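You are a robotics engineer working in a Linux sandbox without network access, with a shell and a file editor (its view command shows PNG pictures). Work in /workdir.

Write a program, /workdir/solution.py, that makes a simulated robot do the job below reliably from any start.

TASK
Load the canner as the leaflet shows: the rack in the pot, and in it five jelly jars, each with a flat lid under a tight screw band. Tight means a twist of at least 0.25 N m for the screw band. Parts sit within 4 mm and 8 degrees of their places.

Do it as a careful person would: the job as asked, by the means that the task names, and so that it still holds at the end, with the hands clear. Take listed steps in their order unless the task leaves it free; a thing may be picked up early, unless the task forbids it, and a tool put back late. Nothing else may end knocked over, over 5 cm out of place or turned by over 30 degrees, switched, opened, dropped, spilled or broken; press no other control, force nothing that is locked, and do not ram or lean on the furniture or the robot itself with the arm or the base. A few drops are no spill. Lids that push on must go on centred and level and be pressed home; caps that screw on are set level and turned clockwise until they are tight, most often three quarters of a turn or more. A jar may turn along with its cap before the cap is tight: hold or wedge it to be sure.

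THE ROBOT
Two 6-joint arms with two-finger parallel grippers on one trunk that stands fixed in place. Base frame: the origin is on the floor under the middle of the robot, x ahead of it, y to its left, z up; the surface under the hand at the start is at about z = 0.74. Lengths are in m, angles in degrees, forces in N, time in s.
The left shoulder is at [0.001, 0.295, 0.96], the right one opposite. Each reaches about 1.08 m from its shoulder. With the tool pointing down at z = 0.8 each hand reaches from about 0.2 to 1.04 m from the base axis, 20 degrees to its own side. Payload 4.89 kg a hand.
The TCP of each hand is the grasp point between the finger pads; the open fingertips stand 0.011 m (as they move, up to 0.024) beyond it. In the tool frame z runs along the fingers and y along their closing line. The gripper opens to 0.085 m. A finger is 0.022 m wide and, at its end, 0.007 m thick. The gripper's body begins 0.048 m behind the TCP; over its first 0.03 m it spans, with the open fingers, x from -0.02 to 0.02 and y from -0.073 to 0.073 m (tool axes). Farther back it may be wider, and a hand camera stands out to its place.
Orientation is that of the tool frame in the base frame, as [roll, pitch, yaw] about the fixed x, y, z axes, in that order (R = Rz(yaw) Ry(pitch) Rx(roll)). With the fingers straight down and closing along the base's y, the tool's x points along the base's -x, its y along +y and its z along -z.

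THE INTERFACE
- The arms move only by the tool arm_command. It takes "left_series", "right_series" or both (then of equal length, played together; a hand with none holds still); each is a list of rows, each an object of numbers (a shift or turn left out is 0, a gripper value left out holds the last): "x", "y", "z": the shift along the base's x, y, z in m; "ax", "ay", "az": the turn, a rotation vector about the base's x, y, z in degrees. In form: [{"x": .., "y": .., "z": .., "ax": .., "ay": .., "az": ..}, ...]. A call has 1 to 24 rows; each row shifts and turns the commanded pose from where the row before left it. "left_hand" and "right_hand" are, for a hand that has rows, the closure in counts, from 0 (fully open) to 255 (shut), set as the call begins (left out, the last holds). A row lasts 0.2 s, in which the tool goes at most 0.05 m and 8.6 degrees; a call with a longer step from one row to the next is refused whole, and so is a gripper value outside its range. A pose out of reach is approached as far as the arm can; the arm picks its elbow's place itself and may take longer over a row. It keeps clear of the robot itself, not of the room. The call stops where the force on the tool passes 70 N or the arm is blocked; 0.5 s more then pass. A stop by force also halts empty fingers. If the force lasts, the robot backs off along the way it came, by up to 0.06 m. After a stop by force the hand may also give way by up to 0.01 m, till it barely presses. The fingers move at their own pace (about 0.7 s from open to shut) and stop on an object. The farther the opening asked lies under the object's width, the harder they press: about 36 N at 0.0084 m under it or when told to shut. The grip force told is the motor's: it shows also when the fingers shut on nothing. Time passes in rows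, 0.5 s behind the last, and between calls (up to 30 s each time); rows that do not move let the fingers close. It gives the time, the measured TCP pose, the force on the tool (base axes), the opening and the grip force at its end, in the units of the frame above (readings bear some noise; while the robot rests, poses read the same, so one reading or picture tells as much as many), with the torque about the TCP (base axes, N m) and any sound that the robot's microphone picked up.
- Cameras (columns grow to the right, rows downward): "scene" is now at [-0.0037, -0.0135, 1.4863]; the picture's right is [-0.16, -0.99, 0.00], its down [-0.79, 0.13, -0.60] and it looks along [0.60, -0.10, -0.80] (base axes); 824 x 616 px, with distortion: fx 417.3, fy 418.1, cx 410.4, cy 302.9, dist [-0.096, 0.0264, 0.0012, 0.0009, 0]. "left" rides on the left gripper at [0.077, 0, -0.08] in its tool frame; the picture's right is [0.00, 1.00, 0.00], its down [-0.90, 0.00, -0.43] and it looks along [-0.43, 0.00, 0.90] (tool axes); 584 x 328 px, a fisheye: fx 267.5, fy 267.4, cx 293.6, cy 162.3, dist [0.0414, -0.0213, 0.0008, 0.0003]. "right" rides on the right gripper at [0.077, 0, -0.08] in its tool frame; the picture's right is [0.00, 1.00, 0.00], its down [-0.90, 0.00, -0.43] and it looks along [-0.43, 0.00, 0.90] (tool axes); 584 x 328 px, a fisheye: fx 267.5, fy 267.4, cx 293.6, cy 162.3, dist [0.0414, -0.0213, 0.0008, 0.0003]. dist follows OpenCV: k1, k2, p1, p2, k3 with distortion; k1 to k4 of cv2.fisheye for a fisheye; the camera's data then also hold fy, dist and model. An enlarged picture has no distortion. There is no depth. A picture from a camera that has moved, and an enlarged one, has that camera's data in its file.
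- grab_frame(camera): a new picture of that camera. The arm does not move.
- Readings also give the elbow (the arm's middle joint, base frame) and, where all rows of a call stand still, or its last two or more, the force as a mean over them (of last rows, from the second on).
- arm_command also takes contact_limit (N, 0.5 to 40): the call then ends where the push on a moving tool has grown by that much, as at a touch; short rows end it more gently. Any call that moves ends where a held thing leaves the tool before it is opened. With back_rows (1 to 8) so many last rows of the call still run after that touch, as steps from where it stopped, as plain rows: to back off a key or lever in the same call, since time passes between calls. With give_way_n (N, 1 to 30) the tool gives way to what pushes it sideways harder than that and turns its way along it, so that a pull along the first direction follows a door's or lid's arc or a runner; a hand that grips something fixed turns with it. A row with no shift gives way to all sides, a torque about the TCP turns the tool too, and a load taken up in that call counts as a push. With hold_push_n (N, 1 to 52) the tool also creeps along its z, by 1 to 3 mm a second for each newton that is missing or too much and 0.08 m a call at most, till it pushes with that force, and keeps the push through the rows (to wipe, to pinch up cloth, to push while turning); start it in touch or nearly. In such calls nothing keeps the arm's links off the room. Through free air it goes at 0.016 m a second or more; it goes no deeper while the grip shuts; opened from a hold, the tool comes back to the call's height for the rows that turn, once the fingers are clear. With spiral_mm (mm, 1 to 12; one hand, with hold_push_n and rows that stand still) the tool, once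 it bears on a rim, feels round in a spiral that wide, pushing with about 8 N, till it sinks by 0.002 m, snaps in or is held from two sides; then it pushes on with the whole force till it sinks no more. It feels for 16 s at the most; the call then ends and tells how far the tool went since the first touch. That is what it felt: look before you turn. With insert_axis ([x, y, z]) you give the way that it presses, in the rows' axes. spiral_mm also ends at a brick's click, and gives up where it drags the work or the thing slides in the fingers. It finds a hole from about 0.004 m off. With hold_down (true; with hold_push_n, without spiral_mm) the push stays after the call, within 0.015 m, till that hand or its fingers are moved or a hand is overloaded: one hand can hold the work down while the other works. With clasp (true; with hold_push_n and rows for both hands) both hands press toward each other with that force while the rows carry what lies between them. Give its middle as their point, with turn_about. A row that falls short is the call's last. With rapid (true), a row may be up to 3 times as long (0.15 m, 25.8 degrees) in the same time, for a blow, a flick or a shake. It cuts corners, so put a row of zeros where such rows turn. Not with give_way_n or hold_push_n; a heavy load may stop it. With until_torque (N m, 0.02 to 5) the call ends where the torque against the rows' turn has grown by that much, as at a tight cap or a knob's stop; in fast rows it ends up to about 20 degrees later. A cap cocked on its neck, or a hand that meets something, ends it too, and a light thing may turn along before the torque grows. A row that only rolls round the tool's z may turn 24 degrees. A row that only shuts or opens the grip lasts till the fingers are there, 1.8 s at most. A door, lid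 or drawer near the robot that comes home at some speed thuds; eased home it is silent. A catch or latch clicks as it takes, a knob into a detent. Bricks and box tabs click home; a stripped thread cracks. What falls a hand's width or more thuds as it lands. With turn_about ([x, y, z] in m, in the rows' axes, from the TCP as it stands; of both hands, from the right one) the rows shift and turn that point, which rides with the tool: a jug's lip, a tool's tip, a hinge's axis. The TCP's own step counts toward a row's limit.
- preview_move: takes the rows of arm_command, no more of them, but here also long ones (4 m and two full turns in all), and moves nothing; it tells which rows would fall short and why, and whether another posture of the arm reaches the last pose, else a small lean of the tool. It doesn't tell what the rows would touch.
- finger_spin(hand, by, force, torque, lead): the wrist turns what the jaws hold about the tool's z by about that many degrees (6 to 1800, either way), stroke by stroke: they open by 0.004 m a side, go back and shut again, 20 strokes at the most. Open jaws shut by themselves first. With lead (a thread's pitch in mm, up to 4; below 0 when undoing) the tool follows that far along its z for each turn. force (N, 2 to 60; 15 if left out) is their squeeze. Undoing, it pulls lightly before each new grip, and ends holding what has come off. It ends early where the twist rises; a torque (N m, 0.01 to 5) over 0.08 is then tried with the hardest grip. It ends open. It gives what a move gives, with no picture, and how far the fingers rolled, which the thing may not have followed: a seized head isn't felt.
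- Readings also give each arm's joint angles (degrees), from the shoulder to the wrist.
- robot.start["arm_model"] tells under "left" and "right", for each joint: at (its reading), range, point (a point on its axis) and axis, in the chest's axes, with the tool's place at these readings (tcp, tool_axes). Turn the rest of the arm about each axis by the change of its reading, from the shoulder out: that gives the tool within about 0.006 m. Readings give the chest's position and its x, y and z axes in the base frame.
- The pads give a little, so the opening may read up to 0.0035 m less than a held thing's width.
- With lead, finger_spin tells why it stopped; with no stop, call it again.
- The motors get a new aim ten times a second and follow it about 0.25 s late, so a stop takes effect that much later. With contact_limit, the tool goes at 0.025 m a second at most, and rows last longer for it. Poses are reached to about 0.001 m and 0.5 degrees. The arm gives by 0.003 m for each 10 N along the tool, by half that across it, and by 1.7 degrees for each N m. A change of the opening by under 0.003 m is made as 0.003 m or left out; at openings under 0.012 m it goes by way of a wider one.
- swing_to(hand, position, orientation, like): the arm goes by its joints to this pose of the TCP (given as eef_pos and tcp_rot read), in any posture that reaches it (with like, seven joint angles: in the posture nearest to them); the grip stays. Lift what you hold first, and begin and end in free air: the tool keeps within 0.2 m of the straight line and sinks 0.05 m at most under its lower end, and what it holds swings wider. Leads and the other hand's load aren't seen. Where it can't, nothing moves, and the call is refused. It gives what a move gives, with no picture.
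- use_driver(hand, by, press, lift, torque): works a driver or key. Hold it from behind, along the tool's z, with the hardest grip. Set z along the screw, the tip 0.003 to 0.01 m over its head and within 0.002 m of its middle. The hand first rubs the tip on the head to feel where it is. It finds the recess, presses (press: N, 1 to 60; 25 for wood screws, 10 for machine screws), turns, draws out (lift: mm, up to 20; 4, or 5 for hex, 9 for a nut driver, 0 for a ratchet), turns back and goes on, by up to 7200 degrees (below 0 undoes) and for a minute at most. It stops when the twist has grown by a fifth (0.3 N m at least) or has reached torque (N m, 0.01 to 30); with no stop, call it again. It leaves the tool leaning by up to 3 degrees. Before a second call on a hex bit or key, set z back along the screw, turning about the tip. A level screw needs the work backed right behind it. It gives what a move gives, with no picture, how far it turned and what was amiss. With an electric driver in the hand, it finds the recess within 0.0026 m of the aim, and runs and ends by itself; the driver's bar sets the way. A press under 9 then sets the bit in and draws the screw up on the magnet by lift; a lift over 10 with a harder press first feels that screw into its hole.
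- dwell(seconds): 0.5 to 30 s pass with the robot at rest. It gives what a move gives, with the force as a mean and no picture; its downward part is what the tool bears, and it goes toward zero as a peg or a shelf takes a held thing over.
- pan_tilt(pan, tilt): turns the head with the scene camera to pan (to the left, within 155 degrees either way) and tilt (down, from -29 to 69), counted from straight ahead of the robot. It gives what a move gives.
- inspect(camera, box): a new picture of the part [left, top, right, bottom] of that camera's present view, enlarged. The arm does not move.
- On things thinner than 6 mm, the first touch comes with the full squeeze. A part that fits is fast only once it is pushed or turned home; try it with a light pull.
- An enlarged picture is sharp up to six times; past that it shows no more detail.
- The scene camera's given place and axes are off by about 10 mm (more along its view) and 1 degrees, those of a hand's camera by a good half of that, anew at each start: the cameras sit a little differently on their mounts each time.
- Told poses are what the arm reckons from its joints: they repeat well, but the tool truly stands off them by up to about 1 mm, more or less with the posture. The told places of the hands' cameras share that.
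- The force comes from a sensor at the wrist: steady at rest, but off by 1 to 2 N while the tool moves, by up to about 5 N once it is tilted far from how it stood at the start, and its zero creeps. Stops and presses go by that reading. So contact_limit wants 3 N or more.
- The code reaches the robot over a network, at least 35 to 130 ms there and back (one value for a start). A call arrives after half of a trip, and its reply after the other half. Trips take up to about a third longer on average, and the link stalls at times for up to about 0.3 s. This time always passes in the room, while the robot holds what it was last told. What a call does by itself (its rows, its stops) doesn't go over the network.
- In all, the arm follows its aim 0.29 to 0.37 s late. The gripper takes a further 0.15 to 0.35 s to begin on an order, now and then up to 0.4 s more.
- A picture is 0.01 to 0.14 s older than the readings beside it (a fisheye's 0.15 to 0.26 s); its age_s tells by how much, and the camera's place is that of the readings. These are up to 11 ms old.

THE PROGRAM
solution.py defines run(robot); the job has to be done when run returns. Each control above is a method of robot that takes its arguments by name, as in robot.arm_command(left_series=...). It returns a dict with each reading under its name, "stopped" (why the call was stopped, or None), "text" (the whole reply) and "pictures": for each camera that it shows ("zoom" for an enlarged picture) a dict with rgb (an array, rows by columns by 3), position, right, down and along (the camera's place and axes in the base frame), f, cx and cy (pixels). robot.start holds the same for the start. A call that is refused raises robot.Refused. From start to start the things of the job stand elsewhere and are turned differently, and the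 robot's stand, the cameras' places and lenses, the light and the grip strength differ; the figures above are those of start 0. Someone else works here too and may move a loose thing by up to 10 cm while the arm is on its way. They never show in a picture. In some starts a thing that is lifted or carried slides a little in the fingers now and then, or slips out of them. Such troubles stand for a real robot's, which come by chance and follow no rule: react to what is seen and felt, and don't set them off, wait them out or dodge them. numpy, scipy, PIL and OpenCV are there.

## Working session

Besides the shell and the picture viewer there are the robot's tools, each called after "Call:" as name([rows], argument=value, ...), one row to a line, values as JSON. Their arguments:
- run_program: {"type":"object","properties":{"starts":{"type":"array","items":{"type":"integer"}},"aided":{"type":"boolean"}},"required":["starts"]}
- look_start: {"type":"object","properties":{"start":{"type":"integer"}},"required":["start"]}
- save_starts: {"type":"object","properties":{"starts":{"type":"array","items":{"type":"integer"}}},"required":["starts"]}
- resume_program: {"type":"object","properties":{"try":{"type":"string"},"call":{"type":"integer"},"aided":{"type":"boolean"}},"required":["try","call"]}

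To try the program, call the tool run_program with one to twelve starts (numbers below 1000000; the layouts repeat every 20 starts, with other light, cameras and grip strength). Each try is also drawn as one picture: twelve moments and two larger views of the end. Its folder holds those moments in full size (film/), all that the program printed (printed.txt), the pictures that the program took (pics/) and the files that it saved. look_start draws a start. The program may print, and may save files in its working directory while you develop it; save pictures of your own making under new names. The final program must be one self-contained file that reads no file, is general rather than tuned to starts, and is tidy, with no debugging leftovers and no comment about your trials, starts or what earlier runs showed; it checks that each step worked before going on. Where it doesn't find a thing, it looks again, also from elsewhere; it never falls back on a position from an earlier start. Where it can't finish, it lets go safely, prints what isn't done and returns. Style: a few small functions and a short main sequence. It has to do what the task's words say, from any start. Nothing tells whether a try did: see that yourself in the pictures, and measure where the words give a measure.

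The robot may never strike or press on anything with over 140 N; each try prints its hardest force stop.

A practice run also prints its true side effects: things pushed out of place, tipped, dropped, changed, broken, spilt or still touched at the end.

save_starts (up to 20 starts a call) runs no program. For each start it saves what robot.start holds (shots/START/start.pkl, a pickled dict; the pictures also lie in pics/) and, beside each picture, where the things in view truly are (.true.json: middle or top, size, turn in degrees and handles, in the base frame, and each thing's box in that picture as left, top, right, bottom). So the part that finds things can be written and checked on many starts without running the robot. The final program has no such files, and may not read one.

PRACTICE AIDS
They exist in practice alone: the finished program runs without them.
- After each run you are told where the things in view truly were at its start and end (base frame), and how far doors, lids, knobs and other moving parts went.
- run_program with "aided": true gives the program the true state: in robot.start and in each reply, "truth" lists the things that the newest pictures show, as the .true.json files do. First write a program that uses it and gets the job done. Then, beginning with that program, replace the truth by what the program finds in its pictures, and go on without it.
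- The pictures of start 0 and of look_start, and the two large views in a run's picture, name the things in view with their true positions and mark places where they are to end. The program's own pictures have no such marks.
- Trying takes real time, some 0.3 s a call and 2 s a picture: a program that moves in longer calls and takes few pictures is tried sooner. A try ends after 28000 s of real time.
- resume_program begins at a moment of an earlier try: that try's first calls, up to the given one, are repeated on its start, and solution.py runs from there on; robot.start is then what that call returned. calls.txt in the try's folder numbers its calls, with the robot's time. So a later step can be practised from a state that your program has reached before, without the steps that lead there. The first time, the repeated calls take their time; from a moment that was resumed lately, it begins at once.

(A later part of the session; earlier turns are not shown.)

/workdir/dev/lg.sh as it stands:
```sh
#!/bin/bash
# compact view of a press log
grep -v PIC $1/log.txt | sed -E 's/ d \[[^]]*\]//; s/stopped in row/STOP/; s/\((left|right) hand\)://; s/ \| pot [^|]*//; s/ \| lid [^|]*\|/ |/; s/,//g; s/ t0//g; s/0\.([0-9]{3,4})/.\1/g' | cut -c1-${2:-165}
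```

```bash
cd /workdir/dev; cat > fm.py <<'EOF'
import numpy as np
from scipy.optimize import fsolve
def R(a): return np.array([[np.cos(a),-np.sin(a)],[np.sin(a),np.cos(a)]])
D=np.array([30.6,54.9]);S=np.array([13.2,60.9]);dC=np.array([31.5,-3.76]);sP=np.array([37,44.]);pE=np.array([18,-6.5])
Lc=np.linalg.norm(S+sP+pE-D-dC)
def state(th,phi,edge):
    P=S+R(th)@sP; E=P+R(phi)@pE; T=P+R(phi)@np.array([edge,44.5])
    q=fsolve(lambda q:np.linalg.norm(D+R(q[0])@dC-E)-Lc,[th])[0]
    return T,q
def width(q): return 2*((S+R(q)@sP)[0]-7.5)
for w0 in (30,34,37,41,45):
  for edge in (-0.5,-2.5):
    th0=fsolve(lambda t:width(t[0])-w0,[.4])[0]; y0=state(th0,0,edge)[0][0]
    print('w0',w0,'edge',edge)
    for phi in np.radians([0,1,2,4,6,9,12]):
        th=fsolve(lambda t:state(t[0],phi,edge)[0][0]-y0,[th0])[0]
        T,q=state(th,phi,edge); e=1e-5
        J=[]
        for d in ((e,0),(0,e)):
            T2,q2=state(th+d[0],phi+d[1],edge); J.append([(T2[0]-T[0])/e,(T2[1]-T[1])/e,(width(q2)-width(q))/2/e,d[0]/e])
        J=np.array(J); out=[]
        for F in (20,25,30):
            # L*dy - F*dz - g*dh + spring*dth = 0
            L,g=np.linalg.solve(np.column_stack([J[:,0],-J[:,2]]),F*J[:,1]-50*(2.62-th)*J[:,3])
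            out.append('P%d L/F %.2f g %.1f'%(2*F,L/F,g))
        print('   phi %2.0f w %.1f dz %.1f'%(np.degrees(phi),width(q),T[1]-state(th0,0,edge)[0][1]),' | '.join(out))
EOF
python3 fm.py
```

```text
w0 30 edge -0.5
   phi  0 w 31.0 dz 0.0 P40 L/F 0.12 g 3.9 | P50 L/F 0.14 g 5.9 | P60 L/F 0.16 g 7.9
   phi  1 w 31.6 dz -0.1 P40 L/F 0.19 g 5.6 | P50 L/F 0.22 g 8.1 | P60 L/F 0.23 g 10.7
   phi  2 w 32.3 dz -0.3 P40 L/F 0.27 g 7.6 | P50 L/F 0.30 g 10.7 | P60 L/F 0.32 g 13.8
   phi  4 w 33.4 dz -0.7 P40 L/F 0.46 g 12.1 | P50 L/F 0.50 g 16.6 | P60 L/F 0.52 g 21.0
   phi  6 w 34.4 dz -1.3 P40 L/F 0.70 g 17.8 | P50 L/F 0.75 g 23.9 | P60 L/F 0.77 g 30.0
   phi  9 w 35.6 dz -2.2 P40 L/F 1.18 g 28.8 | P50 L/F 1.24 g 38.0 | P60 L/F 1.27 g 47.1
   phi 12 w 36.7 dz -3.4 P40 L/F 1.82 g 43.0 | P50 L/F 1.90 g 56.2 | P60 L/F 1.94 g 69.4
w0 30 edge -2.5
   phi  0 w 31.0 dz 0.0 P40 L/F 0.22 g 5.9 | P50 L/F 0.25 g 8.5 | P60 L/F 0.26 g 11.0
   phi  1 w 31.6 dz -0.2 P40 L/F 0.30 g 7.8 | P50 L/F 0.32 g 10.9 | P60 L/F 0.34 g 14.0
   phi  2 w 32.3 dz -0.4 P40 L/F 0.39 g 9.9 | P50 L/F 0.41 g 13.6 | P60 L/F 0.43 g 17.3
   phi  4 w 33.4 dz -0.9 P40 L/F 0.59 g 14.9 | P50 L/F 0.63 g 20.0 | P60 L/F 0.65 g 25.1
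   phi  6 w 34.3 dz -1.5 P40 L/F 0.86 g 21.1 | P50 L/F 0.90 g 27.9 | P60 L/F 0.93 g 34.8
   phi  9 w 35.6 dz -2.5 P40 L/F 1.39 g 33.1 | P50 L/F 1.44 g 43.4 | P60 L/F 1.48 g 53.7
   phi 12 w 36.6 dz -3.8 P40 L/F 2.11 g 49.1 | P50 L/F 2.19 g 63.8 | P60 L/F 2.24 g 78.6
w0 34 edge -0.5
   phi  0 w 34.9 dz 0.0 P40 L/F 0.17 g 5.7 | P50 L/F 0.20 g 8.2 | P60 L/F 0.22 g 10.8
   phi  1 w 35.6 dz -0.2 P40 L/F 0.25 g 7.6 | P50 L/F 0.28 g 10.7 | P60 L/F 0.30 g 13.8
   phi  2 w 36.2 dz -0.4 P40 L/F 0.34 g 9.7 | P50 L/F 0.37 g 13.4 | P60 L/F 0.39 g 17.1
   phi  4 w 37.2 dz -0.9 P40 L/F 0.55 g 14.6 | P50 L/F 0.58 g 19.7 | P60 L/F 0.61 g 24.9
   phi  6 w 38.2 dz -1.4 P40 L/F 0.80 g 20.6 | P50 L/F 0.85 g 27.4 | P60 L/F 0.88 g 34.3
   phi  9 w 39.5 dz -2.5 P40 L/F 1.29 g 31.7 | P50 L/F 1.35 g 41.7 | P60 L/F 1.39 g 51.7
   phi 12 w 40.6 dz -3.7 P40 L/F 1.92 g 45.4 | P50 L/F 1.99 g 59.2 | P60 L/F 2.04 g 73.0
w0 34 edge -2.5
   phi  0 w 34.9 dz 0.0 P40 L/F 0.28 g 7.8 | P50 L/F 0.31 g 10.9 | P60 L/F 0.32 g 14.0
   phi  1 w 35.6 dz -0.2 P40 L/F 0.36 g 9.9 | P50 L/F 0.39 g 13.5 | P60 L/F 0.41 g 17.2
   phi  2 w 36.2 dz -0.4 P40 L/F 0.46 g 12.1 | P50 L/F 0.49 g 16.5 | P60 L/F 0.51 g 20.8
   phi  4 w 37.2 dz -1.0 P40 L/F 0.68 g 17.5 | P50 L/F 0.72 g 23.3 | P60 L/F 0.75 g 29.1
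   phi  6 w 38.2 dz -1.6 P40 L/F 0.96 g 23.9 | P50 L/F 1.01 g 31.6 | P60 L/F 1.04 g 39.3
   phi  9 w 39.4 dz -2.8 P40 L/F 1.50 g 36.1 | P50 L/F 1.56 g 47.2 | P60 L/F 1.60 g 58.3
   phi 12 w 40.5 dz -4.1 P40 L/F 2.21 g 51.4 | P50 L/F 2.28 g 66.7 | P60 L/F 2.33 g 82.1
w0 37 edge -0.5
   phi  0 w 37.9 dz 0.0 P40 L/F 0.22 g 7.1 | P50 L/F 0.25 g 10.1 | P60 L/F 0.26 g 13.0
   phi  1 w 38.5 dz -0.2 P40 L/F 0.30 g 9.1 | P50 L/F 0.33 g 12.7 | P60 L/F 0.35 g 16.2
   phi  2 w 39.1 dz -0.4 P40 L/F 0.39 g 11.4 | P50 L/F 0.43 g 15.6 | P60 L/F 0.45 g 19.7
   phi  4 w 40.2 dz -0.9 P40 L/F 0.61 g 16.5 | P50 L/F 0.65 g 22.2 | P60 L/F 0.68 g 27.8
   phi  6 w 41.1 dz -1.6 P40 L/F 0.88 g 22.7 | P50 L/F 0.93 g 30.1 | P60 L/F 0.96 g 37.5
   phi  9 w 42.4 dz -2.7 P40 L/F 1.37 g 33.8 | P50 L/F 1.43 g 44.3 | P60 L/F 1.47 g 54.9
   phi 12 w 43.5 dz -4.0 P40 L/F 1.97 g 46.9 | P50 L/F 2.05 g 61.0 | P60 L/F 2.09 g 75.1
w0 37 edge -2.5
   phi  0 w 37.9 dz 0.0 P40 L/F 0.33 g 9.3 | P50 L/F 0.35 g 12.8 | P60 L/F 0.37 g 16.4
   phi  1 w 38.5 dz -0.2 P40 L/F 0.42 g 11.5 | P50 L/F 0.45 g 15.6 | P60 L/F 0.47 g 19.8
   phi  2 w 39.1 dz -0.5 P40 L/F 0.52 g 13.9 | P50 L/F 0.55 g 18.7 | P60 L/F 0.57 g 23.5
   phi  4 w 40.1 dz -1.1 P40 L/F 0.75 g 19.4 | P50 L/F 0.79 g 25.8 | P60 L/F 0.82 g 32.2
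   phi  6 w 41.1 dz -1.8 P40 L/F 1.04 g 26.1 | P50 L/F 1.09 g 34.3 | P60 L/F 1.12 g 42.6
   phi  9 w 42.3 dz -3.0 P40 L/F 1.59 g 38.2 | P50 L/F 1.65 g 49.9 | P60 L/F 1.69 g 61.5
   phi 12 w 43.4 dz -4.4 P40 L/F 2.26 g 52.7 | P50 L/F 2.33 g 68.4 | P60 L/F 2.38 g 84.1
w0 41 edge -0.5
   phi  0 w 41.8 dz 0.0 P40 L/F 0.28 g 9.2 | P50 L/F 0.31 g 12.7 | P60 L/F 0.33 g 16.2
   phi  1 w 42.4 dz -0.2 P40 L/F 0.37 g 11.3 | P50 L/F 0.41 g 15.5 | P60 L/F 0.43 g 19.7
   phi  2 w 43.0 dz -0.5 P40 L/F 0.47 g 13.7 | P50 L/F 0.51 g 18.6 | P60 L/F 0.53 g 23.4
   phi  4 w 44.0 dz -1.1 P40 L/F 0.70 g 19.1 | P50 L/F 0.75 g 25.5 | P60 L/F 0.77 g 31.9
   phi  6 w 45.0 dz -1.7 P40 L/F 0.98 g 25.4 | P50 L/F 1.03 g 33.6 | P60 L/F 1.06 g 41.7
   phi  9 w 46.3 dz -3.0 P40 L/F 1.47 g 36.4 | P50 L/F 1.53 g 47.5 | P60 L/F 1.57 g 58.7
   phi 12 w 47.4 dz -4.4 P40 L/F 2.03 g 48.4 | P50 L/F 2.10 g 62.8 | P60 L/F 2.14 g 77.3
w0 41 edge -2.5
   phi  0 w 41.8 dz 0.0 P40 L/F 0.40 g 11.4 | P50 L/F 0.43 g 15.6 | P60 L/F 0.44 g 19.7
   phi  1 w 42.4 dz -0.3 P40 L/F 0.49 g 13.8 | P50 L/F 0.53 g 18.5 | P60 L/F 0.55 g 23.3
   phi  2 w 43.0 dz -0.6 P40 L/F 0.60 g 16.3 | P50 L/F 0.64 g 21.8 | P60 L/F 0.66 g 27.3
   phi  4 w 44.0 dz -1.2 P40 L/F 0.85 g 22.1 | P50 L/F 0.89 g 29.2 | P60 L/F 0.92 g 36.4
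   phi  6 w 45.0 dz -2.0 P40 L/F 1.15 g 28.9 | P50 L/F 1.19 g 37.9 | P60 L/F 1.23 g 46.9
   phi  9 w 46.2 dz -3.3 P40 L/F 1.68 g 40.7 | P50 L/F 1.74 g 53.1 | P60 L/F 1.78 g 65.4
   phi 12 w 47.3 dz -4.8 P40 L/F 2.30 g 54.0 | P50 L/F 2.38 g 70.0 | P60 L/F 2.43 g 85.9
w0 45 edge -0.5
   phi  0 w 45.8 dz 0.0 P40 L/F 0.35 g 11.3 | P50 L/F 0.38 g 15.5 | P60 L/F 0.41 g 19.6
   phi  1 w 46.4 dz -0.3 P40 L/F 0.45 g 13.7 | P50 L/F 0.48 g 18.5 | P60 L/F 0.51 g 23.3
   phi  2 w 46.9 dz -0.5 P40 L/F 0.56 g 16.2 | P50 L/F 0.59 g 21.7 | P60 L/F 0.62 g 27.2
   phi  4 w 47.9 dz -1.2 P40 L/F 0.80 g 21.8 | P50 L/F 0.84 g 28.9 | P60 L/F 0.87 g 36.0
   phi  6 w 48.9 dz -1.9 P40 L/F 1.07 g 28.1 | P50 L/F 1.12 g 37.0 | P60 L/F 1.16 g 45.8
   phi  9 w 50.2 dz -3.3 P40 L/F 1.55 g 38.6 | P50 L/F 1.61 g 50.3 | P60 L/F 1.65 g 62.1
   phi 12 w 51.3 dz -4.8 P40 L/F 2.05 g 49.3 | P50 L/F 2.12 g 64.0 | P60 L/F 2.17 g 78.6
w0 45 edge -2.5
   phi  0 w 45.8 dz 0.0 P40 L/F 0.47 g 13.7 | P50 L/F 0.50 g 18.4 | P60 L/F 0.52 g 23.2
   phi  1 w 46.4 dz -0.3 P40 L/F 0.57 g 16.2 | P50 L/F 0.61 g 21.6 | P60 L/F 0.63 g 27.0
   phi  2 w 46.9 dz -0.6 P40 L/F 0.69 g 18.8 | P50 L/F 0.72 g 25.0 | P60 L/F 0.75 g 31.2
   phi  4 w 47.9 dz -1.3 P40 L/F 0.94 g 24.8 | P50 L/F 0.99 g 32.7 | P60 L/F 1.02 g 40.5
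   phi  6 w 48.9 dz -2.1 P40 L/F 1.24 g 31.6 | P50 L/F 1.29 g 41.3 | P60 L/F 1.33 g 51.1
   phi  9 w 50.1 dz -3.6 P40 L/F 1.76 g 42.9 | P50 L/F 1.82 g 55.8 | P60 L/F 1.86 g 68.7
   phi 12 w 51.2 dz -5.2 P40 L/F 2.32 g 54.7 | P50 L/F 2.39 g 70.8 | P60 L/F 2.44 g 86.8
```

```bash
cd /workdir; for r in 014 015 016; do echo "== $r"; grep -nE "'hand': (15[0-9]|14[0-9])" runs/${r}_start0/log.txt | cut -c1-100; done; dev/lg.sh runs/016_start0 170 | head -70; tail -25 runs/016_start0/solution.py | cut -c1-170
```

```text
== 014
6:   6  112.4 l 7 {'hand': 154} [0.5582, -0.163, 0.8698] d [0.2 0.  0.5] [-179.9, 0.1, -59.4] F [-0.
18:  15  128.8 l 24 {'hand': 154} [0.5576, -0.162, 0.8653] d [-0.1  0.7 -0.5] [179.9, 0.0, 172.5] F 
19:  16  132.9 l 17 {'hand': 154} [0.5577, -0.1619, 0.8688] d [-0.2  0.4 -0. ] [179.8, 0.1, -59.4] F
== 015
== 016
   3  108.9 l 1 {'hand': 52} [.5583 -.1621 .8477] [-179.8 0.3 -100.1] F [-0.27 -0.03 0.78] T [0.0 -0.04 0.02] w .0681 0.2   
   4  110.2 l 3  [.5583 -.162 .9259] [179.7 0.3 -100.1] F [0.1 -0.6 0.5] T [0.08 0.02 -0.01] w .0681 0.1   
   TRUE jar [.558 -.163 .793] y-104 | band [.558 -.163 .833] y-10| rack [.617 -.112 .814] y-86 REL 94
   6  112.4 l 7 {'hand': 130} [.5583 -.1627 .8677] [-179.9 0.1 -59.4] F [-0.3 -0.2 1.0] T [0.02 -0.05 0.01] w .042 0.0   
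   7  113.7 l 4 {'contact_limit': 4} [.5583 -.1637 .8631] [-179.9 0.1 -59.4] F [0.3 -0.3 1.9] T [0.05 0.01 0.02] w .0423 0.0 STOP 3  the force on the tool changed by as m
   8  114.8 l 2  [.5578 -.1632 .8629] [-179.9 -0.2 -59.4] F [0.7 -0.9 10.5] T [0.01 0.11 0.02] w .0423 0.8   
   9  118.7 l 16  [.5578 -.1633 .8596] [-179.8 -0.3 -19.3] F [0.4 -1.0 11.5] T [-0.03 -0.01 0.06] w .042 0.6   
  10  119.6 l 1  [.5579 -.1633 .8598] [-179.8 -0.3 -19.4] F [-0.7 0.6 5.0] T [-0.03 0.03 0.02] w .0417 0.0   
  11  120.7 l 2  [.5582 -.1632 .8666] [-179.8 -0.3 -19.4] F [-0.2 -0.4 0.3] T [0.07 -0.02 0.02] w .0417 0.1   
   TRUE jar [.558 -.164 .793] y-114 | band [.558 -.164 0.83] y31| rack [.617 -.112 .814] y-86 REL 145
  13  126.3 l 24 {'hand': 130} [.5579 -.1635 .867] [179.7 0.1 172.7] F [0.0 -0.3 0.5] T [0.04 -0.01 0.0] w .0417 0.0   
  14  130.4 l 17 {'hand': 130} [.5581 -.1632 .8668] [179.7 0.2 -59.4] F [-0.1 0.2 0.4] T [-0.03 -0.01 0.0] w .0417 0.0   
  15  131.8 l 4 {'contact_limit': 4} [.5576 -.164 .8599] [179.8 0.3 -59.5] F [-0.5 0.4 1.8] T [-0.04 -0.03 0.01] w .0417 0.1 STOP 4  the force on the tool changed by as m
  16  132.9 l 2  [.5577 -.1637 .8596] [179.7 0.2 -59.5] F [0.4 -1.5 9.0] T [0.04 -0.09 0.0] w .042 1.6   
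  17  135.1 l 7  [.5577 -.1638 .8583] [179.8 -0.7 160.6] F [0.5 0.7 10.7] T [0.08 -0.06 0.05] w .042 1.5   
  18  137.2 l 3  [.5574 -.1639 .8538] [179.7 -0.6 160.6] F [2.6 -1.8 32.2] T [-0.06 -0.08 0.0] w .0564 12.7   
  19  139.3 l 3  [.557 -.164 .8557] [179.9 -0.6 160.7] F [3.1 -1.9 53.0] T [-0.03 -0.05 0.0] w .048 18.9   
  20  140.6 l 4 {'until_torque': 0.33} [.558 -.1635 .8579] [179.9 -0.6 145.0] F [-0.4 0.3 7.5] T [0.02 -0.03 -0.04] w .0423 0.2 STOP 3  the torque grew by the amount aske
  21  141.6 l 1  [.558 -.1635 .8586] [179.9 -0.5 145.0] F [-0.6 0.7 5.8] T [-0.02 -0.02 0.02] w .0381 2.8   
  22  143.2 l 2  [.5578 -.1639 .8675] [-179.9 -0.4 145.0] F [-0.2 -0.1 0.4] T [0.01 -0.03 0.01] w .0417 0.1   
   TRUE jar [.558 -.163 .793] y-124 | band [.558 -.163 .828] y-125| rack [.617 -.112 .814] y-86 REL -1
  24  147.6 l 17 {'hand': 130} [.5577 -.1622 .8683] [179.8 -0.2 -94.4] F [0.1 -0.1 0.6] T [0.02 0.02 0.01] w .0417 0.0   
  25  149.2 l 5 {'contact_limit': 4} [.5583 -.1634 .8584] [-179.7 -0.2 -94.4] F [0.1 0.1 1.6] T [0.02 0.04 0.02] w .0417 0.1 STOP 5  the force on the tool changed by as m
  26  151.2 l 4  [.5579 -.1633 .8578] [-179.8 0.0 -94.4] F [2.4 -1.0 35.0] T [-0.02 0.1 -0.01] w .0408 10.0   
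  27  153.1 l 2  [.5581 -.1633 .8538] [-179.8 0.0 -94.5] F [3.6 -2.9 45.5] T [-0.06 -0.18 0.05] w .0552 18.9   
  28  154.8 l 2  [.557 -.1634 .8564] [-179.5 0.2 -83.0] F [1.1 -0.6 53.0] T [-0.04 -0.19 -0.13] w .0456 15.9   
   TRUE jar [.557 -.163 .793] y-113 | band [.557 -.163 .828] y-114| rack [.617 -.112 .814] y-86 REL -1
  30  156.5 l 4  [.5573 -.163 .8564] [179.8 -0.1 -114.9] F [0.2 -0.2 53.5] T [0.0 -0.06 0.3] w .0453 15.3   
  31  158.8 l 4  [.5574 -.1628 .8585] [180.0 -0.1 -115.3] F [-0.5 0.3 22.0] T [0.11 0.14 0.01] w .0384 3.9   
  32  159.8 l 2  [.5569 -.1624 .8586] [179.9 0.0 -115.4] F [2.0 -0.6 4.4] T [0.11 -0.04 0.0] w .0375 0.6   
  33  160.8 l 2  [.5563 -.1622 .8669] [179.8 0.0 -115.4] F [-0.2 -0.1 0.3] T [0.0 -0.03 -0.01] w .0417 0.2 STOP 2  the held thing left the tool; the commanded pose is now
   TRUE jar [.556 -.162 .793] y-145 | band [.556 -.162 .828] y-146| rack [.617 -.112 .814] y-86 REL -1
  35  162.2 l 3 {'hand': 130} [.5564 -.1623 .8678] [179.8 0.0 -129.2] F [0.2 0.1 0.0] T [-0.01 0.02 0.0] w .0411 0.0   
  36  163.8 l 4 {'contact_limit': 4} [.5558 -.1622 .8583] [-179.8 0.2 -129.7] F [0.7 0.1 2.0] T [0.05 0.08 0.01] w .0411 0.1 STOP 4  the force on the tool changed by as m
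  37  165.8 l 4  [.5556 -.1623 .8578] [-179.9 0.3 -129.7] F [2.9 -0.8 34.7] T [0.02 -0.1 -0.01] w .0408 3.5   
  38  167.1 l 2  [.5555 -.1621 .8571] [-179.9 0.3 -129.7] F [1.9 -0.2 53.8] T [-0.19 -0.15 -0.02] w .0435 14.1   
  39  168.8 l 2  [.5556 -.162 .8562] [-179.7 0.2 -117.9] F [2.8 -1.7 49.4] T [-0.12 -0.17 -0.01] w .0468 16.4   
   TRUE jar [.556 -.161 .793] y-143 | band [.556 -.161 .828] y-136| rack [.617 -.112 .814] y-86 REL 7
  41  170.9 l 4 {'until_torque': 0.33} [.5554 -.1624 .856] [179.9 0.3 -150.3] F [2.0 -1.8 50.4] T [-0.1 -0.12 0.28] w .0471 17.5   
  42  173.1 l 4  [.5554 -.162 .8565] [179.9 0.2 -150.5] F [1.8 -0.9 17.9] T [-0.06 -0.07 0.03] w .0459 4.8   
  43  174.7 l 2  [.555 -.1619 .8587] [179.9 0.2 -150.6] F [-0.2 0.2 3.3] T [0.01 0.02 -0.01] w .0375 0.0 STOP 1  the held thing left the tool; the commanded pose is now t
  44  176.4 l 2  [.555 -.1617 .8667] [179.8 0.2 -150.6] F [-0.2 -0.3 -0.2] T [0.05 -0.03 0.0] w .042 0.0   
   TRUE jar [.556 -.161 .793] y-167 | band [.556 -.161 .828] y-168| rack [.617 -.112 .814] y-86 REL -1
  46  177.8 l 3 {'hand': 139} [.5565 -.1604 .8694] [179.9 0.0 -164.4] F [0.2 -0.3 0.3] T [0.06 0.03 0.0] w .0387 0.1   
  47  179.5 l 5 {'contact_limit': 4} [.5561 -.1621 .8586] [179.9 0.1 -164.4] F [0.4 -0.1 1.5] T [0.0 0.01 0.01] w .0387 0.0 STOP 5  the force on the tool changed by as mu
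  48  181.6 l 4  [.5553 -.1618 .8546] [180.0 0.0 -164.4] F [3.6 -1.5 30.9] T [-0.17 -0.06 0.0] w .0531 13.2   
  49  183.5 l 3  [.5555 -.1623 .8565] [179.7 -0.1 -164.4] F [4.4 -1.7 56.0] T [-0.04 -0.18 -0.02] w .0444 16.4   
  50  185.4 l 2  [.5554 -.1622 .8579] [180.0 0.1 -152.3] F [3.5 -1.0 57.5] T [-0.11 -0.29 0.02] w .0384 13.0   
   TRUE jar [.556 -.161 .793] y-165 | band [.555 -.161 .828] y-156| rack [.617 -.112 .814] y-86 REL 9
  52  187.1 l 4  [.555 -.1638 .8555] [-179.6 -0.1 174.8] F [2.7 -8.4 51.9] T [-0.38 -0.25 0.13] w .0429 15.6   
  53  189.3 l 4  [.5549 -.1625 .8561] [-179.8 -0.2 174.5] F [1.8 0.3 14.6] T [-0.1 0.0 0.01] w .0423 0.1   
  54  190.7 l 2  [.5533 -0.16 .8592] [179.3 -0.8 174.4] F [-0.4 -0.4 0.2] T [0.06 -0.05 0.0] w .0393 0.0 STOP 2  the held thing left the tool; the commanded pose is now t
  55  191.8 l 2  [.5556 -.1627 .8692] [-179.8 -0.8 174.4] F [0.2 -0.3 0.6] T [0.03 0.02 0.01] w .0387 0.0   
   TRUE jar [.555 -0.16 .793] y173 | band [.555 -0.16 .828] y171| rack [.616 -.109 .814] y-86 REL -2
  57  193.3 l 3 {'hand': 139} [.5547 -.1595 .8689] [179.8 0.1 160.6] F [0.0 0.0 0.4] T [0.0 -0.01 0.02] w .0387 0.1   
  58  194.9 l 5 {'contact_limit': 4} [.5556 -.1607 .8584] [179.8 0.1 160.6] F [0.2 0.2 1.4] T [-0.04 0.02 0.01] w .0393 0.3 STOP 5  the force on the tool changed by as mu
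  59  197.0 l 4  [.5549 -.1606 .857] [-180.0 0.0 160.7] F [1.5 -1.2 34.7] T [0.04 -0.04 0.01] w .042 8.6   
  60  198.1 l 2  [.5547 -.161 .857] [179.6 -0.1 160.7] F [1.9 -1.8 51.6] T [-0.02 -0.11 0.02] w .0408 13.6   
  61  200.4 l 2  [.5546 -.1603 .857] [179.6 -0.1 172.4] F [1.4 -0.9 54.2] T [-0.02 -0.18 0.0] w .0408 14.2   
   TRUE jar [.554 -.159 .793] y-176 | band [.554 -.159 .828] y-178| rack [.616 -.109 .814] y-86 REL -2
  63  201.9 l 4 {'until_torque': 0.33} [.5556 -.1605 .8584] [179.4 0.0 156.1] F [-0.5 -0.6 7.3] T [0.06 -0.04 0.06] w .0381 0.1 STOP 3  the torque grew by the amount aske
  64  203.7 l 1  [.5554 -.1605 .8586] [179.8 0.0 156.0] F [0.5 0.4 1.9] T [-0.08 0.07 0.01] w .0393 0.1   
  65  204.8 l 2  [.5552 -.1603 .8685] [179.7 0.0 156.0] F [-0.6 -0.3 0.1] T [0.06 -0.09 0.01] w .0393 0.0   
   TRUE jar [.555 -.159 .793] y168 | band [.555 -.159 .828] y166| rack [.616 -.109 .814] y-86 REL -2
  67  206.7 l 5 {'hand': 139} [.556 -.1588 .8685] [-179.9 0.1 125.6] F [-0.3 -0.6 0.6] T [0.09 -0.06 0.01] w .0393 0.0   
  68  208.3 l 5 {'contact_limit': 4} [.5543 -0.16 .8585] [-179.9 0.1 125.6] F [-0.2 -0.3 1.9] T [0.05 -0.05 0.02] w .0393 0.6 STOP 5  the force on the tool changed by as 
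  69  210.4 l 4  [.5543 -.1599 .8546] [-180.0 -0.1 125.7] F [0.8 -1.5 31.6] T [0.01 -0.08 0.02] w .0537 13.2   
  70  212.3 l 3  [.5544 -.1597 .8567] [-179.8 -0.3 125.7] F [2.2 -1.6 51.0] T [0.05 -0.16 0.01] w .0435 15.3   
  71  213.4 l 2  [.5535 -.1592 .8566] [180.0 -0.2 137.2] F [1.7 -0.1 51.8] T [0.08 -0.14 -0.26] w .0441 15.5   
   TRUE jar [.554 -.159 .793] y179 | band [.554 -.159 .828] y177| rack [.616 -.109 .814] y-86 REL -2
    arm.jaws(0.068); arm.rise()
    yaw = 160
    for stroke, opening in enumerate((0.042, 0.042, 0.042, 0.042, 0.039, 0.039, 0.039, 0.045, 0.045)):
        STATE(arm, arm.tcp)
        centre = truth_near('band', arm.tcp)[0]
        seated = at_height(centre, SEATED_BAND_TOP + fingertips(opening))
        yaw = 160 if stroke < 2 else yaw - 35
        arm.go(seated + 0.011 * UP, stance=(arm.azimuth(centre) + yaw, 0), opening=opening)
        unloaded = arm.reading('force')
        height = arm.touch(seated - 0.004 * UP) - 0.004
        felt = lambda: (arm.reading('force') - unloaded)[2]
        if stroke < 2:
            press(arm, 16)
            arm.roll(-320 if stroke == 0 else -140, 20, THREAD_PITCH)
        if stroke:
            press(arm, 58 - felt())
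            press(arm, 64 - felt())
            if stroke > 1:
                arm.roll(12, 8.4)
                STATE(arm, centre)
            arm.roll(-33, 8.4, **(dict(until_torque=0.33) if stroke % 2 else {}))
        press(arm, -felt())
        arm.go(at_height(arm.tcp, seated[2] + 0.011))
    STATE(arm, centre)
    arm.rise()
```

```bash
cd /workdir; dev/lg.sh runs/014_start0 170 | head -50; tail -22 runs/014_start0/solution.py | cut -c1-170;  dev/lg.sh runs/012_start0 170 | head -70
```

```text
   3  108.8 l 1 {'hand': 52} [.5583 -.1621 .8477] [-179.8 0.3 -100.1] F [-0.27 -0.03 0.78] T [-0.01 -0.06 0.02] w .0681 0.2   
   4  110.2 l 3  [.5584 -.162 .9254] [179.7 0.3 -100.1] F [-0.1 -0.2 0.6] T [0.02 -0.01 -0.01] w .0681 0.1   
   TRUE jar [.558 -.163 .793] y-104 | band [.558 -.163 .833] y-10| rack [.617 -.112 .814] y-86 REL 94
   6  112.4 l 7 {'hand': 154} [.5582 -.163 .8698] [-179.9 0.1 -59.4] F [-0.2 -0.2 0.9] T [0.02 -0.04 0.01] w .0339 0.0   
   7  113.8 l 5 {'contact_limit': 4} [.5578 -.1629 .8641] [-179.9 0.1 -59.4] F [0.4 -0.4 1.3] T [0.06 0.07 0.02] w .0345 0.2 STOP 3  the force on the tool changed by as m
  # height 5.8
   8  114.7 l 1  [.558 -.1632 .8638] [-179.9 -0.1 -59.4] F [-1.3 1.1 12.1] T [0.13 0.12 0.02] w .0345 0.7   
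   9  116.2 l 1  [.5576 -.1631 .8638] [179.8 -0.3 -59.5] F [-1.7 0.7 16.6] T [0.04 0.21 0.02] w 0.03 0.0   
  10  117.7 l 1  [.5575 -.1633 .8634] [179.6 -0.6 -59.5] F [-3.7 0.3 21.1] T [0.1 0.35 0.04] w .0309 2.9   
  11  121.7 l 16  [.558 -.164 .8601] [179.3 -0.5 -19.2] F [-1.9 -2.3 19.6] T [-0.2 0.2 0.03] w .0309 1.9   
   TRUE jar [.559 -.163 .793] y-108 | band [.559 -.163 0.83] y30| rack [.619 -.112 .814] y-86 REL 138
  13  123.1 l 2  [.5573 -.1622 .8605] [-179.8 0.0 -19.1] F [-0.8 1.3 2.8] T [-0.09 -0.02 -0.01] w .0339 0.6 STOP 2  the held thing left the tool; the commanded pose is no
   TRUE jar [.559 -.161 .793] y-108 | band [.559 -.161 0.83] y30| rack [.619 -.112 .814] y-86 REL 138
  15  128.8 l 24 {'hand': 154} [.5576 -.162 .8653] [179.9 0.0 172.5] F [0.1 0.0 0.4] T [0.02 0.01 0.02] w .0339 0.0   
  16  132.9 l 17 {'hand': 154} [.5577 -.1619 .8688] [179.8 0.1 -59.4] F [-0.3 -0.4 -0.1] T [0.06 -0.03 -0.01] w .0339 0.1   
  17  134.3 l 4 {'contact_limit': 4} [.5576 -.1631 .8606] [-179.8 -0.2 -59.4] F [0.0 -0.7 1.5] T [0.07 -0.02 0.01] w .0339 0.0 STOP 4  the force on the tool changed by as
  # height 2.3
  18  135.2 l 1  [.5577 -.1634 .8603] [-179.8 -0.3 -59.4] F [-1.1 1.0 11.1] T [0.06 0.11 0.0] w .0345 0.8   
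  19  136.1 l 1  [.5576 -.1634 .8601] [-179.8 -0.6 -59.4] F [-0.6 -0.4 18.1] T [-0.06 0.01 0.02] w .0348 1.6   
  20  137.7 l 1  [.5575 -.1639 .8596] [179.7 -0.6 -59.5] F [-2.6 -1.9 17.8] T [-0.2 0.28 0.03] w .0348 3.0   
  21  138.6 l 1  [.5572 -.1638 .8601] [179.5 -0.8 -59.5] F [-1.1 -2.6 19.9] T [-0.2 0.32 0.02] w .0309 3.0   
  22  140.9 l 8  [.5595 -.1605 .8588] [179.4 -0.1 141.0] F [2.2 5.5 22.7] T [0.42 -0.16 0.12] w .0312 4.1   
   TRUE jar [.559 -.164 .793] y-129 | band [.559 -.164 .828] y-129| rack [.619 -.112 .814] y-86 REL 0
  24  142.0 l 1  [.5596 -.1606 .8585] [179.2 0.0 140.9] F [-1.5 6.0 33.9] T [0.52 -0.23 0.05] w .0312 4.8   
  25  144.1 l 1  [.5615 -.1594 .8579] [179.0 0.6 140.9] F [-0.7 0.3 6.3] T [0.04 -0.08 -0.02] w .0345 0.7 STOP 1  the held thing left the tool; the commanded pose is now 
  26  145.6 l 1  [.5605 -.1609 .8578] [178.8 0.6 141.0] F [2.3 0.8 15.9] T [0.04 0.12 -0.03] w .036 0.2   
  27  147.1 l 1  [.562 -.1591 .8561] [178.7 0.9 141.1] F [2.2 4.3 26.2] T [0.27 -0.03 -0.02] w .0369 6.5   
  28  148.0 l 1  [.5614 -.1596 .8558] [178.3 1.1 141.1] F [5.0 7.4 35.6] T [0.48 -0.2 -0.04] w .0381 10.9   
  29  148.9 l 1  [.5612 -.1596 .8549] [178.4 1.2 141.1] F [4.7 8.0 47.6] T [0.49 -0.13 -0.04] w .0396 16.0   
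  30  150.4 l 1  [.5607 -.1594 .8544] [178.4 1.4 140.9] F [5.9 7.3 54.7] T [0.44 -0.01 0.02] w .0411 20.1   
  31  151.3 l 1  [.5605 -.1594 .854] [178.4 1.4 140.8] F [5.5 8.2 56.7] T [0.4 0.12 -0.02] w .042 22.1   
Traceback (most recent call last):
  File "solution.py" line 920 in run
    (globals().get('experiment') or _run)(Spy(robot))
    ~~~~~~~~~~~~~~~~~~~~~~~~~~~~~~~~~~~~~^^^^^^^^^^^^
  File "solution.py" line 943 in experiment
    press(arm HOLDING_PUSH unloaded)
    ~~~~~^^^^^^^^^^^^^^^^^^^^^^^^^^^^^
  File "solution.py" line 738 in press
    raise Trouble('the fingertips find no hold on the band')
<run_path>.Trouble: the fingertips find no hold on the band

real time 232.31496739387512 cpu .67008536
    robot.start = dict(robot.dwell(seconds=0.5)); robot.start['pictures'] = {}
    arm = Arm(robot, 'left')
    arm.jaws(0.068); arm.rise()
    STATE(arm, arm.tcp)
    centre = truth_near('band', arm.tcp)[0]
    seated = at_height(centre, SEATED_BAND_TOP + fingertips(SCREW_OPENING))
    for stroke in range(4):
        arm.go(seated + 0.011 * UP, stance=(arm.azimuth(centre) + 160, 0), opening=SCREW_OPENING)
        unloaded = arm.reading('force')
        height = arm.touch(seated - 0.004 * UP) - 0.004
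        NOTE('height', round(height * 1000, 1))
        press(arm, RUNNING_PUSH, unloaded)
        arm.roll(-320 if stroke == 0 else -160 if stroke == 1 else -20, 20, THREAD_PITCH)
        STATE(arm, centre)
        if stroke:
            press(arm, HOLDING_PUSH, unloaded)
            STATE(arm, centre)
            arm.roll(-40, 8, until_torque=TIGHT + 0.1 * (stroke - 1))
            STATE(arm, centre)
        ease_off(arm, unloaded, 0.005)
        STATE(arm, centre)
    arm.rise()
 138.6 l cmd [.561 -.1632 .8812] [-179.2 0.6 -165.5] F [0.3 0.0 -0.1] T [-0.01 0.05 0.01] w .0459 0.2  
     pot [.617 -.112 0.79] y-86.0 | ack [.619 -.114 .814] y-86.0 | jar [0.56 -.164 .793] y-133.0 | and [0.56 -.164 .828] y-135.0 REL -96.0
 140.1 l level [.5609 -.1634 .881] [-179.9 0.2 -165.5] F [0.6 -0.1 0.3] T [0.03 0.08 0.01] w .0459 0.0  
 142.8 l go [.5603 -.1643 .8659] [179.9 -0.1 -89.9] F [0.1 -0.2 1.2] T [0.04 0.01 0.02] w .0459 0.1  
 144.9 l touch [.5604 -.1642 .8575] [179.9 0.0 -90.0] F [-0.1 -0.2 1.7] T [0.01 -0.04 0.02] w .0459 0.3 STOP 7  the force on the tool changed by as much as was asked; the
 147.3 l press [.5609 -.165 .8569] [-179.9 -0.6 -90.0] F [-0.93 0.89 20.68] T [0.13 -0.02 0.03] w .0453 3.7  
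 149.5 l press [.5612 -.1653 .8556] [-179.5 -0.6 -90.0] F [-2.34 2.01 33.87] T [0.09 0.02 -0.01] w .0495 10.2  
 151.2 l press [.5616 -.1655 .8551] [-179.3 -0.7 -89.9] F [-2.73 3.77 44.1] T [0.16 0.15 0.02] w .0501 15.3  
 152.9 l press [.5615 -.1656 .8549] [-179.1 -0.7 -89.9] F [-1.37 1.04 47.4] T [0.19 0.01 0.02] w .0507 17.8  
 154.6 l press [.5617 -.1657 .8547] [-179.1 -0.7 -89.9] F [-1.57 1.59 49.35] T [0.17 0.08 0.03] w .0513 18.0  
 155.8 l turn [.5614 -.1656 .8547] [-179.0 -0.5 -99.6] F [-3.6 0.9 49.3] T [0.08 0.02 0.26] w .0513 19.1  
     pot [.617 -.112 .791] y-86.0 | ack [.619 -.114 .814] y-86.0 | jar [.561 -.165 .793] y-142.0 | and [.561 -.165 .828] y-144.0 REL -96.0
 157.6 l turn [.5619 -.166 .8538] [-178.8 -0.6 -109.7] F [-2.0 1.8 48.9] T [0.11 -0.09 0.13] w .0531 19.6  
     pot [.617 -.112 0.79] y-86.0 | ack [.619 -.114 .814] y-86.0 | jar [.562 -.165 .793] y-152.0 | and [.562 -.165 .828] y-154.0 REL -96.0
 159.4 l turn [.5624 -.1661 .8536] [-178.5 -0.2 -119.6] F [0.1 0.4 44.6] T [0.1 -0.05 0.19] w .0525 19.0  
     pot [.617 -.112 0.79] y-86.0 | ack [.619 -.114 .814] y-86.0 | jar [.561 -.164 .793] y-162.0 | and [.561 -.164 .828] y-164.0 REL -96.0
 162.1 l up [.5597 -.1637 .8575] [-179.8 -0.4 -119.8] F [-1.2 -0.8 17.7] T [0.15 0.01 -0.03] w .0432 2.9  
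 163.2 l up [.5595 -.1628 .8636] [180.0 -0.4 -119.8] F [0.0 0.0 0.4] T [0.01 -0.01 0.01] w .0465 0.6 STOP 3  the held thing left the tool; the commanded pose is now the  
     pot [.617 -.112 0.79] y-86.0 | ack [.619 -.114 .814] y-86.0 | jar [0.56 -.163 .793] y-161.0 | and [0.56 -.163 .828] y-164.0 REL -97.0
 164.7 l level [.5595 -.1628 .8636] [179.8 0.1 -119.8] F [0.5 0.1 0.3] T [-0.01 0.06 0.01] w .0465 0.0  
 166.0 l go [.5601 -.1628 .866] [-179.7 -0.1 -140.0] F [-0.4 -0.4 0.0] T [0.06 -0.05 0.01] w .0465 0.0  
 168.0 l touch [.5604 -.163 .8576] [-179.8 -0.1 -139.9] F [0.0 0.0 1.6] T [0.03 0.02 0.02] w .0465 0.1 STOP 7  the force on the tool changed by as much as was asked; the 
 169.8 l press [.5607 -.1638 .8576] [-179.8 0.1 -139.9] F [-2.12 1.86 20.77] T [0.2 0.25 0.03] w .0435 7.0  
 172.3 l press [.5609 -.1637 .855] [-179.4 0.1 -139.8] F [-3.59 2.67 37.64] T [0.27 0.22 0.02] w .0537 15.0  
 174.0 l press [.5611 -.1643 .8564] [-179.6 0.2 -139.8] F [-3.69 4.1 51.98] T [0.35 0.28 0.0] w .048 15.6  
 175.7 l press [.5608 -.164 .8561] [-179.2 0.2 -139.8] F [-4.34 4.09 59.33] T [0.19 0.23 0.04] w .0489 18.9  
 177.4 l press [.5608 -.1641 .8559] [-179.0 0.2 -139.8] F [-4.54 4.27 60.83] T [0.17 0.18 0.06] w .0495 20.2  
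 179.2 l turn [.5608 -.1638 .8557] [-178.7 0.4 -149.7] F [-5.2 4.8 61.7] T [0.03 0.12 0.25] w .0501 20.3  
     pot [.617 -.112 0.79] y-86.0 | ack [0.62 -.115 .814] y-86.0 | jar [.562 -.166 .793] y-171.0 | and [.562 -.166 .828] y-173.0 REL -96.0
 181.2 l turn [.5613 -.1638 .8548] [-178.5 0.7 -159.7] F [-2.4 4.6 60.9] T [0.01 0.16 0.21] w .0528 24.9  
     pot [.617 -.112 0.79] y-86.0 | ack [0.62 -.115 .814] y-86.0 | jar [.562 -.166 .793] y180.0 | and [.562 -.166 .828] y177.0 REL -97.0
 183.1 l turn [.5617 -.164 .8553] [-178.1 0.6 -169.8] F [-2.9 1.7 57.8] T [-0.22 0.22 0.23] w .0507 20.3  
     pot [.617 -.112 .791] y-86.0 | ack [0.62 -.115 .814] y-86.0 | jar [.562 -.167 .793] y170.0 | and [.562 -.167 .828] y167.0 REL -97.0
 185.3 l up [.5607 -.1631 .8578] [-179.4 0.3 -169.9] F [-0.5 -1.5 2.3] T [0.16 0.02 0.02] w .0456 0.0 STOP 4  the held thing left the tool; the commanded pose is now the 
 186.7 l up [.5613 -.163 .8731] [-179.4 0.3 -169.9] F [0.4 -0.4 0.2] T [0.06 0.05 0.01] w .0456 0.1  
     pot [.617 -.112 0.79] y-86.0 | ack [0.62 -.115 .814] y-86.0 | jar [.561 -.166 .793] y170.0 | and [.561 -.166 .828] y167.0 REL -97.0
 188.1 l level [.5614 -.1632 .8731] [179.9 0.0 -169.9] F [-0.1 -0.4 0.2] T [0.07 -0.01 0.01] w .0456 0.0  
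 192.0 l go [.561 -.1665 .8664] [179.9 0.1 -49.8] F [0.1 0.3 0.7] T [-0.03 0.01 0.03] w .0396 0.1  
 194.1 l touch [.561 -.1666 .8584] [179.9 0.1 -50.0] F [0.4 -0.2 1.5] T [0.01 0.03 0.01] w .0396 0.4 STOP 7  the force on the tool changed by as much as was asked; the c 
 195.8 l press [.5618 -.1671 .8581] [179.9 -0.1 -50.0] F [-2.2 2.69 20.06] T [0.08 0.13 0.02] w .0405 4.2  
 198.1 l press [.5617 -.1675 .8578] [-179.8 -0.6 -50.0] F [-4.76 3.56 38.07] T [0.16 0.19 0.05] w .0408 7.5  
 201.1 l press [.562 -.1673 .857] [-179.9 -0.7 -50.0] F [-4.27 2.15 49.98] T [0.11 0.26 0.03] w .0441 14.2  
 203.8 l press [.5621 -.1678 .8534] [-179.6 -1.0 -49.8] F [-2.55 2.3 52.65] T [0.15 0.12 0.03] w .0555 26.0  
 205.5 l press [.5617 -.1677 .8566] [-179.4 -1.2 -49.8] F [-5.16 4.28 65.04] T [0.34 0.14 0.03] w .0447 20.3  
 206.6 l turn [.5622 -.1668 .8565] [-179.1 -0.9 -59.2] F [-4.7 5.0 67.1] T [0.43 0.01 0.4] w .0447 19.4  
     pot [.617 -.112 .791] y-86.0 | ack [.621 -.115 .814] y-85.0 | jar [.563 -.166 .793] y160.0 | and [.563 -.166 .828] y157.0 REL -97.0
 207.9 l turn [.5619 -.1671 .8565] [-179.1 -0.9 -69.2] F [-5.3 3.9 65.7] T [0.38 0.12 0.46] w .0447 20.4  
     pot [.617 -.112 0.79] y-86.0 | ack [.621 -.115 .814] y-85.0 | jar [.563 -.167 .793] y150.0 | and [.563 -.167 .828] y147.0 REL -97.0
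 209.2 l turn [.5615 -.1668 .8564] [-178.7 -0.7 -79.4] F [-7.3 4.8 65.5] T [0.39 0.11 0.43] w .0447 19.7  
     pot [.617 -.112 0.79] y-86.0 | ack [.621 -.115 .814] y-85.0 | jar [.563 -.167 .793] y140.0 | and [.563 -.167 .828] y137.0 REL -97.0
 211.8 l up [.5615 -.1665 .8566] [-179.1 -0.7 -79.9] F [1.3 -2.1 28.1] T [0.1 -0.18 0.03] w .0456 8.9  
 213.1 l up [.5599 -.1656 .8588] [-179.8 0.0 -79.9] F [1.2 -1.1 4.4] T [0.03 0.02 0.01] w .0363 0.1  
     pot [.617 -.112 0.79] y-86.0 | ack [.621 -.115 .814] y-85.0 | jar [.561 -.165 .793] y140.0 | and [.561 -.165 .828] y136.0 REL -98.0
```

```bash
cd /workdir; for r in runs/021_start14 runs/021_start17 runs/021_start3 runs/018_start14 runs/018_start17 runs/018_start3 runs/017_start14; do echo "== $r"; grep -nE "slipped|held thing left" $r/log.txt | awk -F'[ :]+' '$3<290 || /slipped/' | cut -c1-200 | head -8; grep "in hand" $r/log.txt | tr -d '\n' | sed 's/# in hand//g'; echo; done
```

```text
== runs/021_start14
   [1.1 0.3 0.6]   [1.2 0.4 0.6]   [0.9 0.8 0.3]   [0.2 1.3 0. ]   [ 0.1 -0.6  0.6]   [0.3 1.2 0.9]   [-1.  -0.4  0. ]   [-0.6  1.3  0.9]   [-0.9  1.6  0. ]   [ 0.4  1.2 -0. ]   [-0.2  0.2 -0. ]   [0.1 0.8 0.6]   [-0.4  1.1  0.6]   [-0.5  1.1  0.9]   [0.1 1.4 0. ]   [ 4.1 -5.1  0.9]
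== runs/021_start17
   [ 0.6 -0.3 -1.2]   [-0.  -0.7 -0. ]   [ 0.2  0.8 -0. ]   [-0.5  0.8  0.3]   [-0.2 -1.  -0.3]   [-1.2  0.8  0.9]   [-1.  -0.5  0.3]   [ 0.3 -0.9  0. ]   [-0.1  0.4  0.6]   [-0.4  0.2 -0.3]   [ 1.3  0.5 -1.5]   [ 0.1  0.6 -1.2]   [-1.1  1.  -0.9]   [0.6 0.8 0. ]   [-0.3  0.4  1.2]
== runs/021_start3
71:  51   76.8 r 4  [0.5027, -0.1882, 0.925] d [-0.9  0.1  0. ] [-179.7, 0.2, 77.1] F [-0.3, -0.1, 0.2] T [0.02, -0.06, -0.01] w 0.0483 0.0 stopped in row 4 (right hand): the held thing left the tool;
73:  # trouble place the jar slipped out
   [ 0.4  0.1 -0.6]   [ 0.3 -0.3  0.3]   [ 0.1 -0.5  0.3]   [-0.2 -0.3  0. ]   [-0.9 -0.6 -0.9]   [ 0.2 -0.5  0.3]   [-0.8  0.2 -0.3]   [ 0.2 -0.6  0.6]   [ 0.5 -0.6 -0.3]   [-0.9 -0.4  0.3]   [ 0.  -0.6  0.3]   [ 0.4 -0.8 -0.3]   [-0.2 -0.7  0.9]   [-0.4 -0.4  0. ]   [-0.8 -0.1  0.9]
== runs/018_start14
   [-1.1  0.  -0.3]   [ 1.  -0.1 -0. ]   [ 0.7  0.9 -0.3]   [-0.7  0.6  0.6]   [ 0.1 -0.5  0.6]
== runs/018_start17
   [ 1.4 -0.3 -0.6]   [ 0.7 -0.  -0.3]   [0.3 0.3 0.9]   [-0.6  0.6  0.6]   [ 0.3 -1.5 -0.3]   [-2.1  1.   3.6]   [-2.1 -1.6  3.9]   [-1.5  1.5  2.7]   [-3.4  0.   3.3]   [-1.7  0.4  2.7]   [-0.3  1.5  3.9]   [-1.   1.3  0.9]   [0.1 0.9 0.3]   [-17.4   5.4  10.5]   [ 0.5  0.2 -0.3]   [-0.5  1.3  0.9]
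== runs/018_start3
   [ 0.9 -0.3 -0.3]   [-0.4  0.6  0.6]   [-0.1 -0.3  0. ]   [-0.7  0.5 -0.6]   [-0.8 -1.3 -0.6]
== runs/017_start14
   [-3.3 -0.6 -0.8]   [-2.8 -0.  -1.8]   [-2.3 -0.1 -2.8]
```

```bash
cd /workdir; sed -n 62,90p runs/021_start3/log.txt | cut -c1-260; cat runs/021_start3/printed.txt | head; cat runs/013_start17/log.txt | grep -nE "slipped|held thing left" | cut -c1-200 | head
```

```text
  44 PIC right grab place/approach
  # plan jar 0 [ 0.5037 -0.1869  0.807 ] [-103.    0.] [-102.    0.]
  45   69.2 r 2 {'hand': 40} [0.5042, -0.1868, 0.9246] d [ 0.5  0.1 -0.4] [-179.8, -0.4, 77.1] F [0.0, -0.3, 0.1] T [0.04, -0.02, 0.03] w 0.072 0.1   
  46   70.5 r 3  [0.5036, -0.1874, 0.855] d [-0.1 -0.5 -0. ] [179.9, 0.1, 77.6] F [-0.2, 0.1, 0.4] T [-0.01, -0.04, 0.0] w 0.0723 0.1   
  47 PIC right insp place/approach
     fit jar  [ 0.5035 -0.1883  0.807 ] sup 0.50 spot [] err(away,side,z) [-0.   1.6  0. ] tilt 0
  48   71.8 r 2 {'hand': 40} [0.5036, -0.1882, 0.8406] d [0.1 0.1 0.6] [179.9, 0.1, 77.1] F [-0.2, -0.1, 0.6] T [0.02, -0.05, 0.0] w 0.0723 0.0   
  49   74.2 r 9 {'contact_limit': 4} [0.5036, -0.1883, 0.8045] d [ 0.1 -0.  -0.5] [179.8, 0.1, 77.1] F [0.0, -0.2, 0.3] T [0.06, -0.01, 0.0] w 0.0723 0.0   
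  50   75.5 r 1 {'hand': 112} [0.5036, -0.1883, 0.8045] d [0. 0. 0.] [179.8, 0.1, 77.1] F [-0.47, -0.29, 0.64] T [0.06, -0.03, 0.01] w 0.0576 27.2   
  51   76.8 r 4  [0.5027, -0.1882, 0.925] d [-0.9  0.1  0. ] [-179.7, 0.2, 77.1] F [-0.3, -0.1, 0.2] T [0.02, -0.06, -0.01] w 0.0483 0.0 stopped in row 4 (right hand): the held thing left the tool; the commanded pose is now the measured   
  52   78.5 r 1 {'hand': 40} [0.5028, -0.1882, 0.9252] d [0.1 0.  0.2] [-179.8, 0.2, 77.1] F [-0.36, -0.25, -0.09] T [0.02, -0.06, 0.01] w 0.072 0.1   
  # trouble place the jar slipped out
  53   81.9 r 14  [0.4495, -0.42, 1.0993] d [-0.5  0.  -0.7] [-179.7, 0.2, -179.8] F [-0.3, -0.2, 0.2] T [0.02, -0.05, 0.01] w 0.0723 0.0   
  54   85.3 r 13  [0.7003, 0.0066, 0.9994] d [ 0.   0.1 -0.6] [179.8, -0.1, -156.4] F [-0.5, -0.3, 0.0] T [0.04, -0.08, 0.02] w 0.0723 0.0   
  55 PIC right grab place_again/survey/look_from
     fit pot {'window': 0.015} [0.7001 0.0057 0.841 ] sup 0.47 spot [1.97] err(away,side,z) [-0.4 -1.2  0.5] tilt 0
     handles 94.0 err 1
     fit rack [0.7002 0.0068 0.754 ] 76.6 172 err [ 1.2 -1.2  0. ] 0.6
  56   87.1 r 4  [0.7182, 0.0826, 0.9247] d [-0.1 -0.1 -0.3] [-179.9, 0.1, -152.2] F [-0.4, -0.4, 0.6] T [0.06, -0.07, 0.0] w 0.0723 0.0   
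  57 PIC right insp place_again/look_from
     fit jar FAILS near [0.7183 0.0827 0.821 ] sup 0.18
  58   91.6 r 18 {'hand': 40} [0.5687, -0.2242, 0.9252] d [ 0.6 -0.4  0.2] [179.7, -0.2, 77.1] F [0.1, 0.0, 0.6] T [0.0, 0.01, 0.01] w 0.0723 0.0   
  59 PIC right grab place_again/place/approach
  # plan jar 0 [ 0.5975 -0.2094  0.807 ] [-102.    0.] [-102.    0.]
  60   92.9 r 2 {'hand': 40} [0.5975, -0.2091, 0.9248] d [ 0.   0.3 -0.2] [-179.7, 0.0, 77.6] F [0.1, 0.3, 0.3] T [-0.04, 0.02, 0.0] w 0.0723 0.1   
  61   94.1 r 3  [0.598, -0.209, 0.8553] d [0.5 0.4 0.3] [179.8, -0.1, 78.1] F [0.2, -0.1, 0.5] T [0.01, 0.0, 0.02] w 0.0723 0.1   
  62 PIC right insp place_again/place/approach
     fit jar  [ 0.5974 -0.2117  0.807 ] sup 0.59 spot [] err(away,side,z) [0.4 1.5 0. ] tilt 0
  63   95.3 r 2 {'hand': 40} [0.5968, -0.2114, 0.8402] d [-0.6  0.3  0.2] [-179.7, 0.0, 78.1] F [-0.4, 0.1, 0.8] T [-0.02, -0.05, 0.03] w 0.0723 0.1   
```

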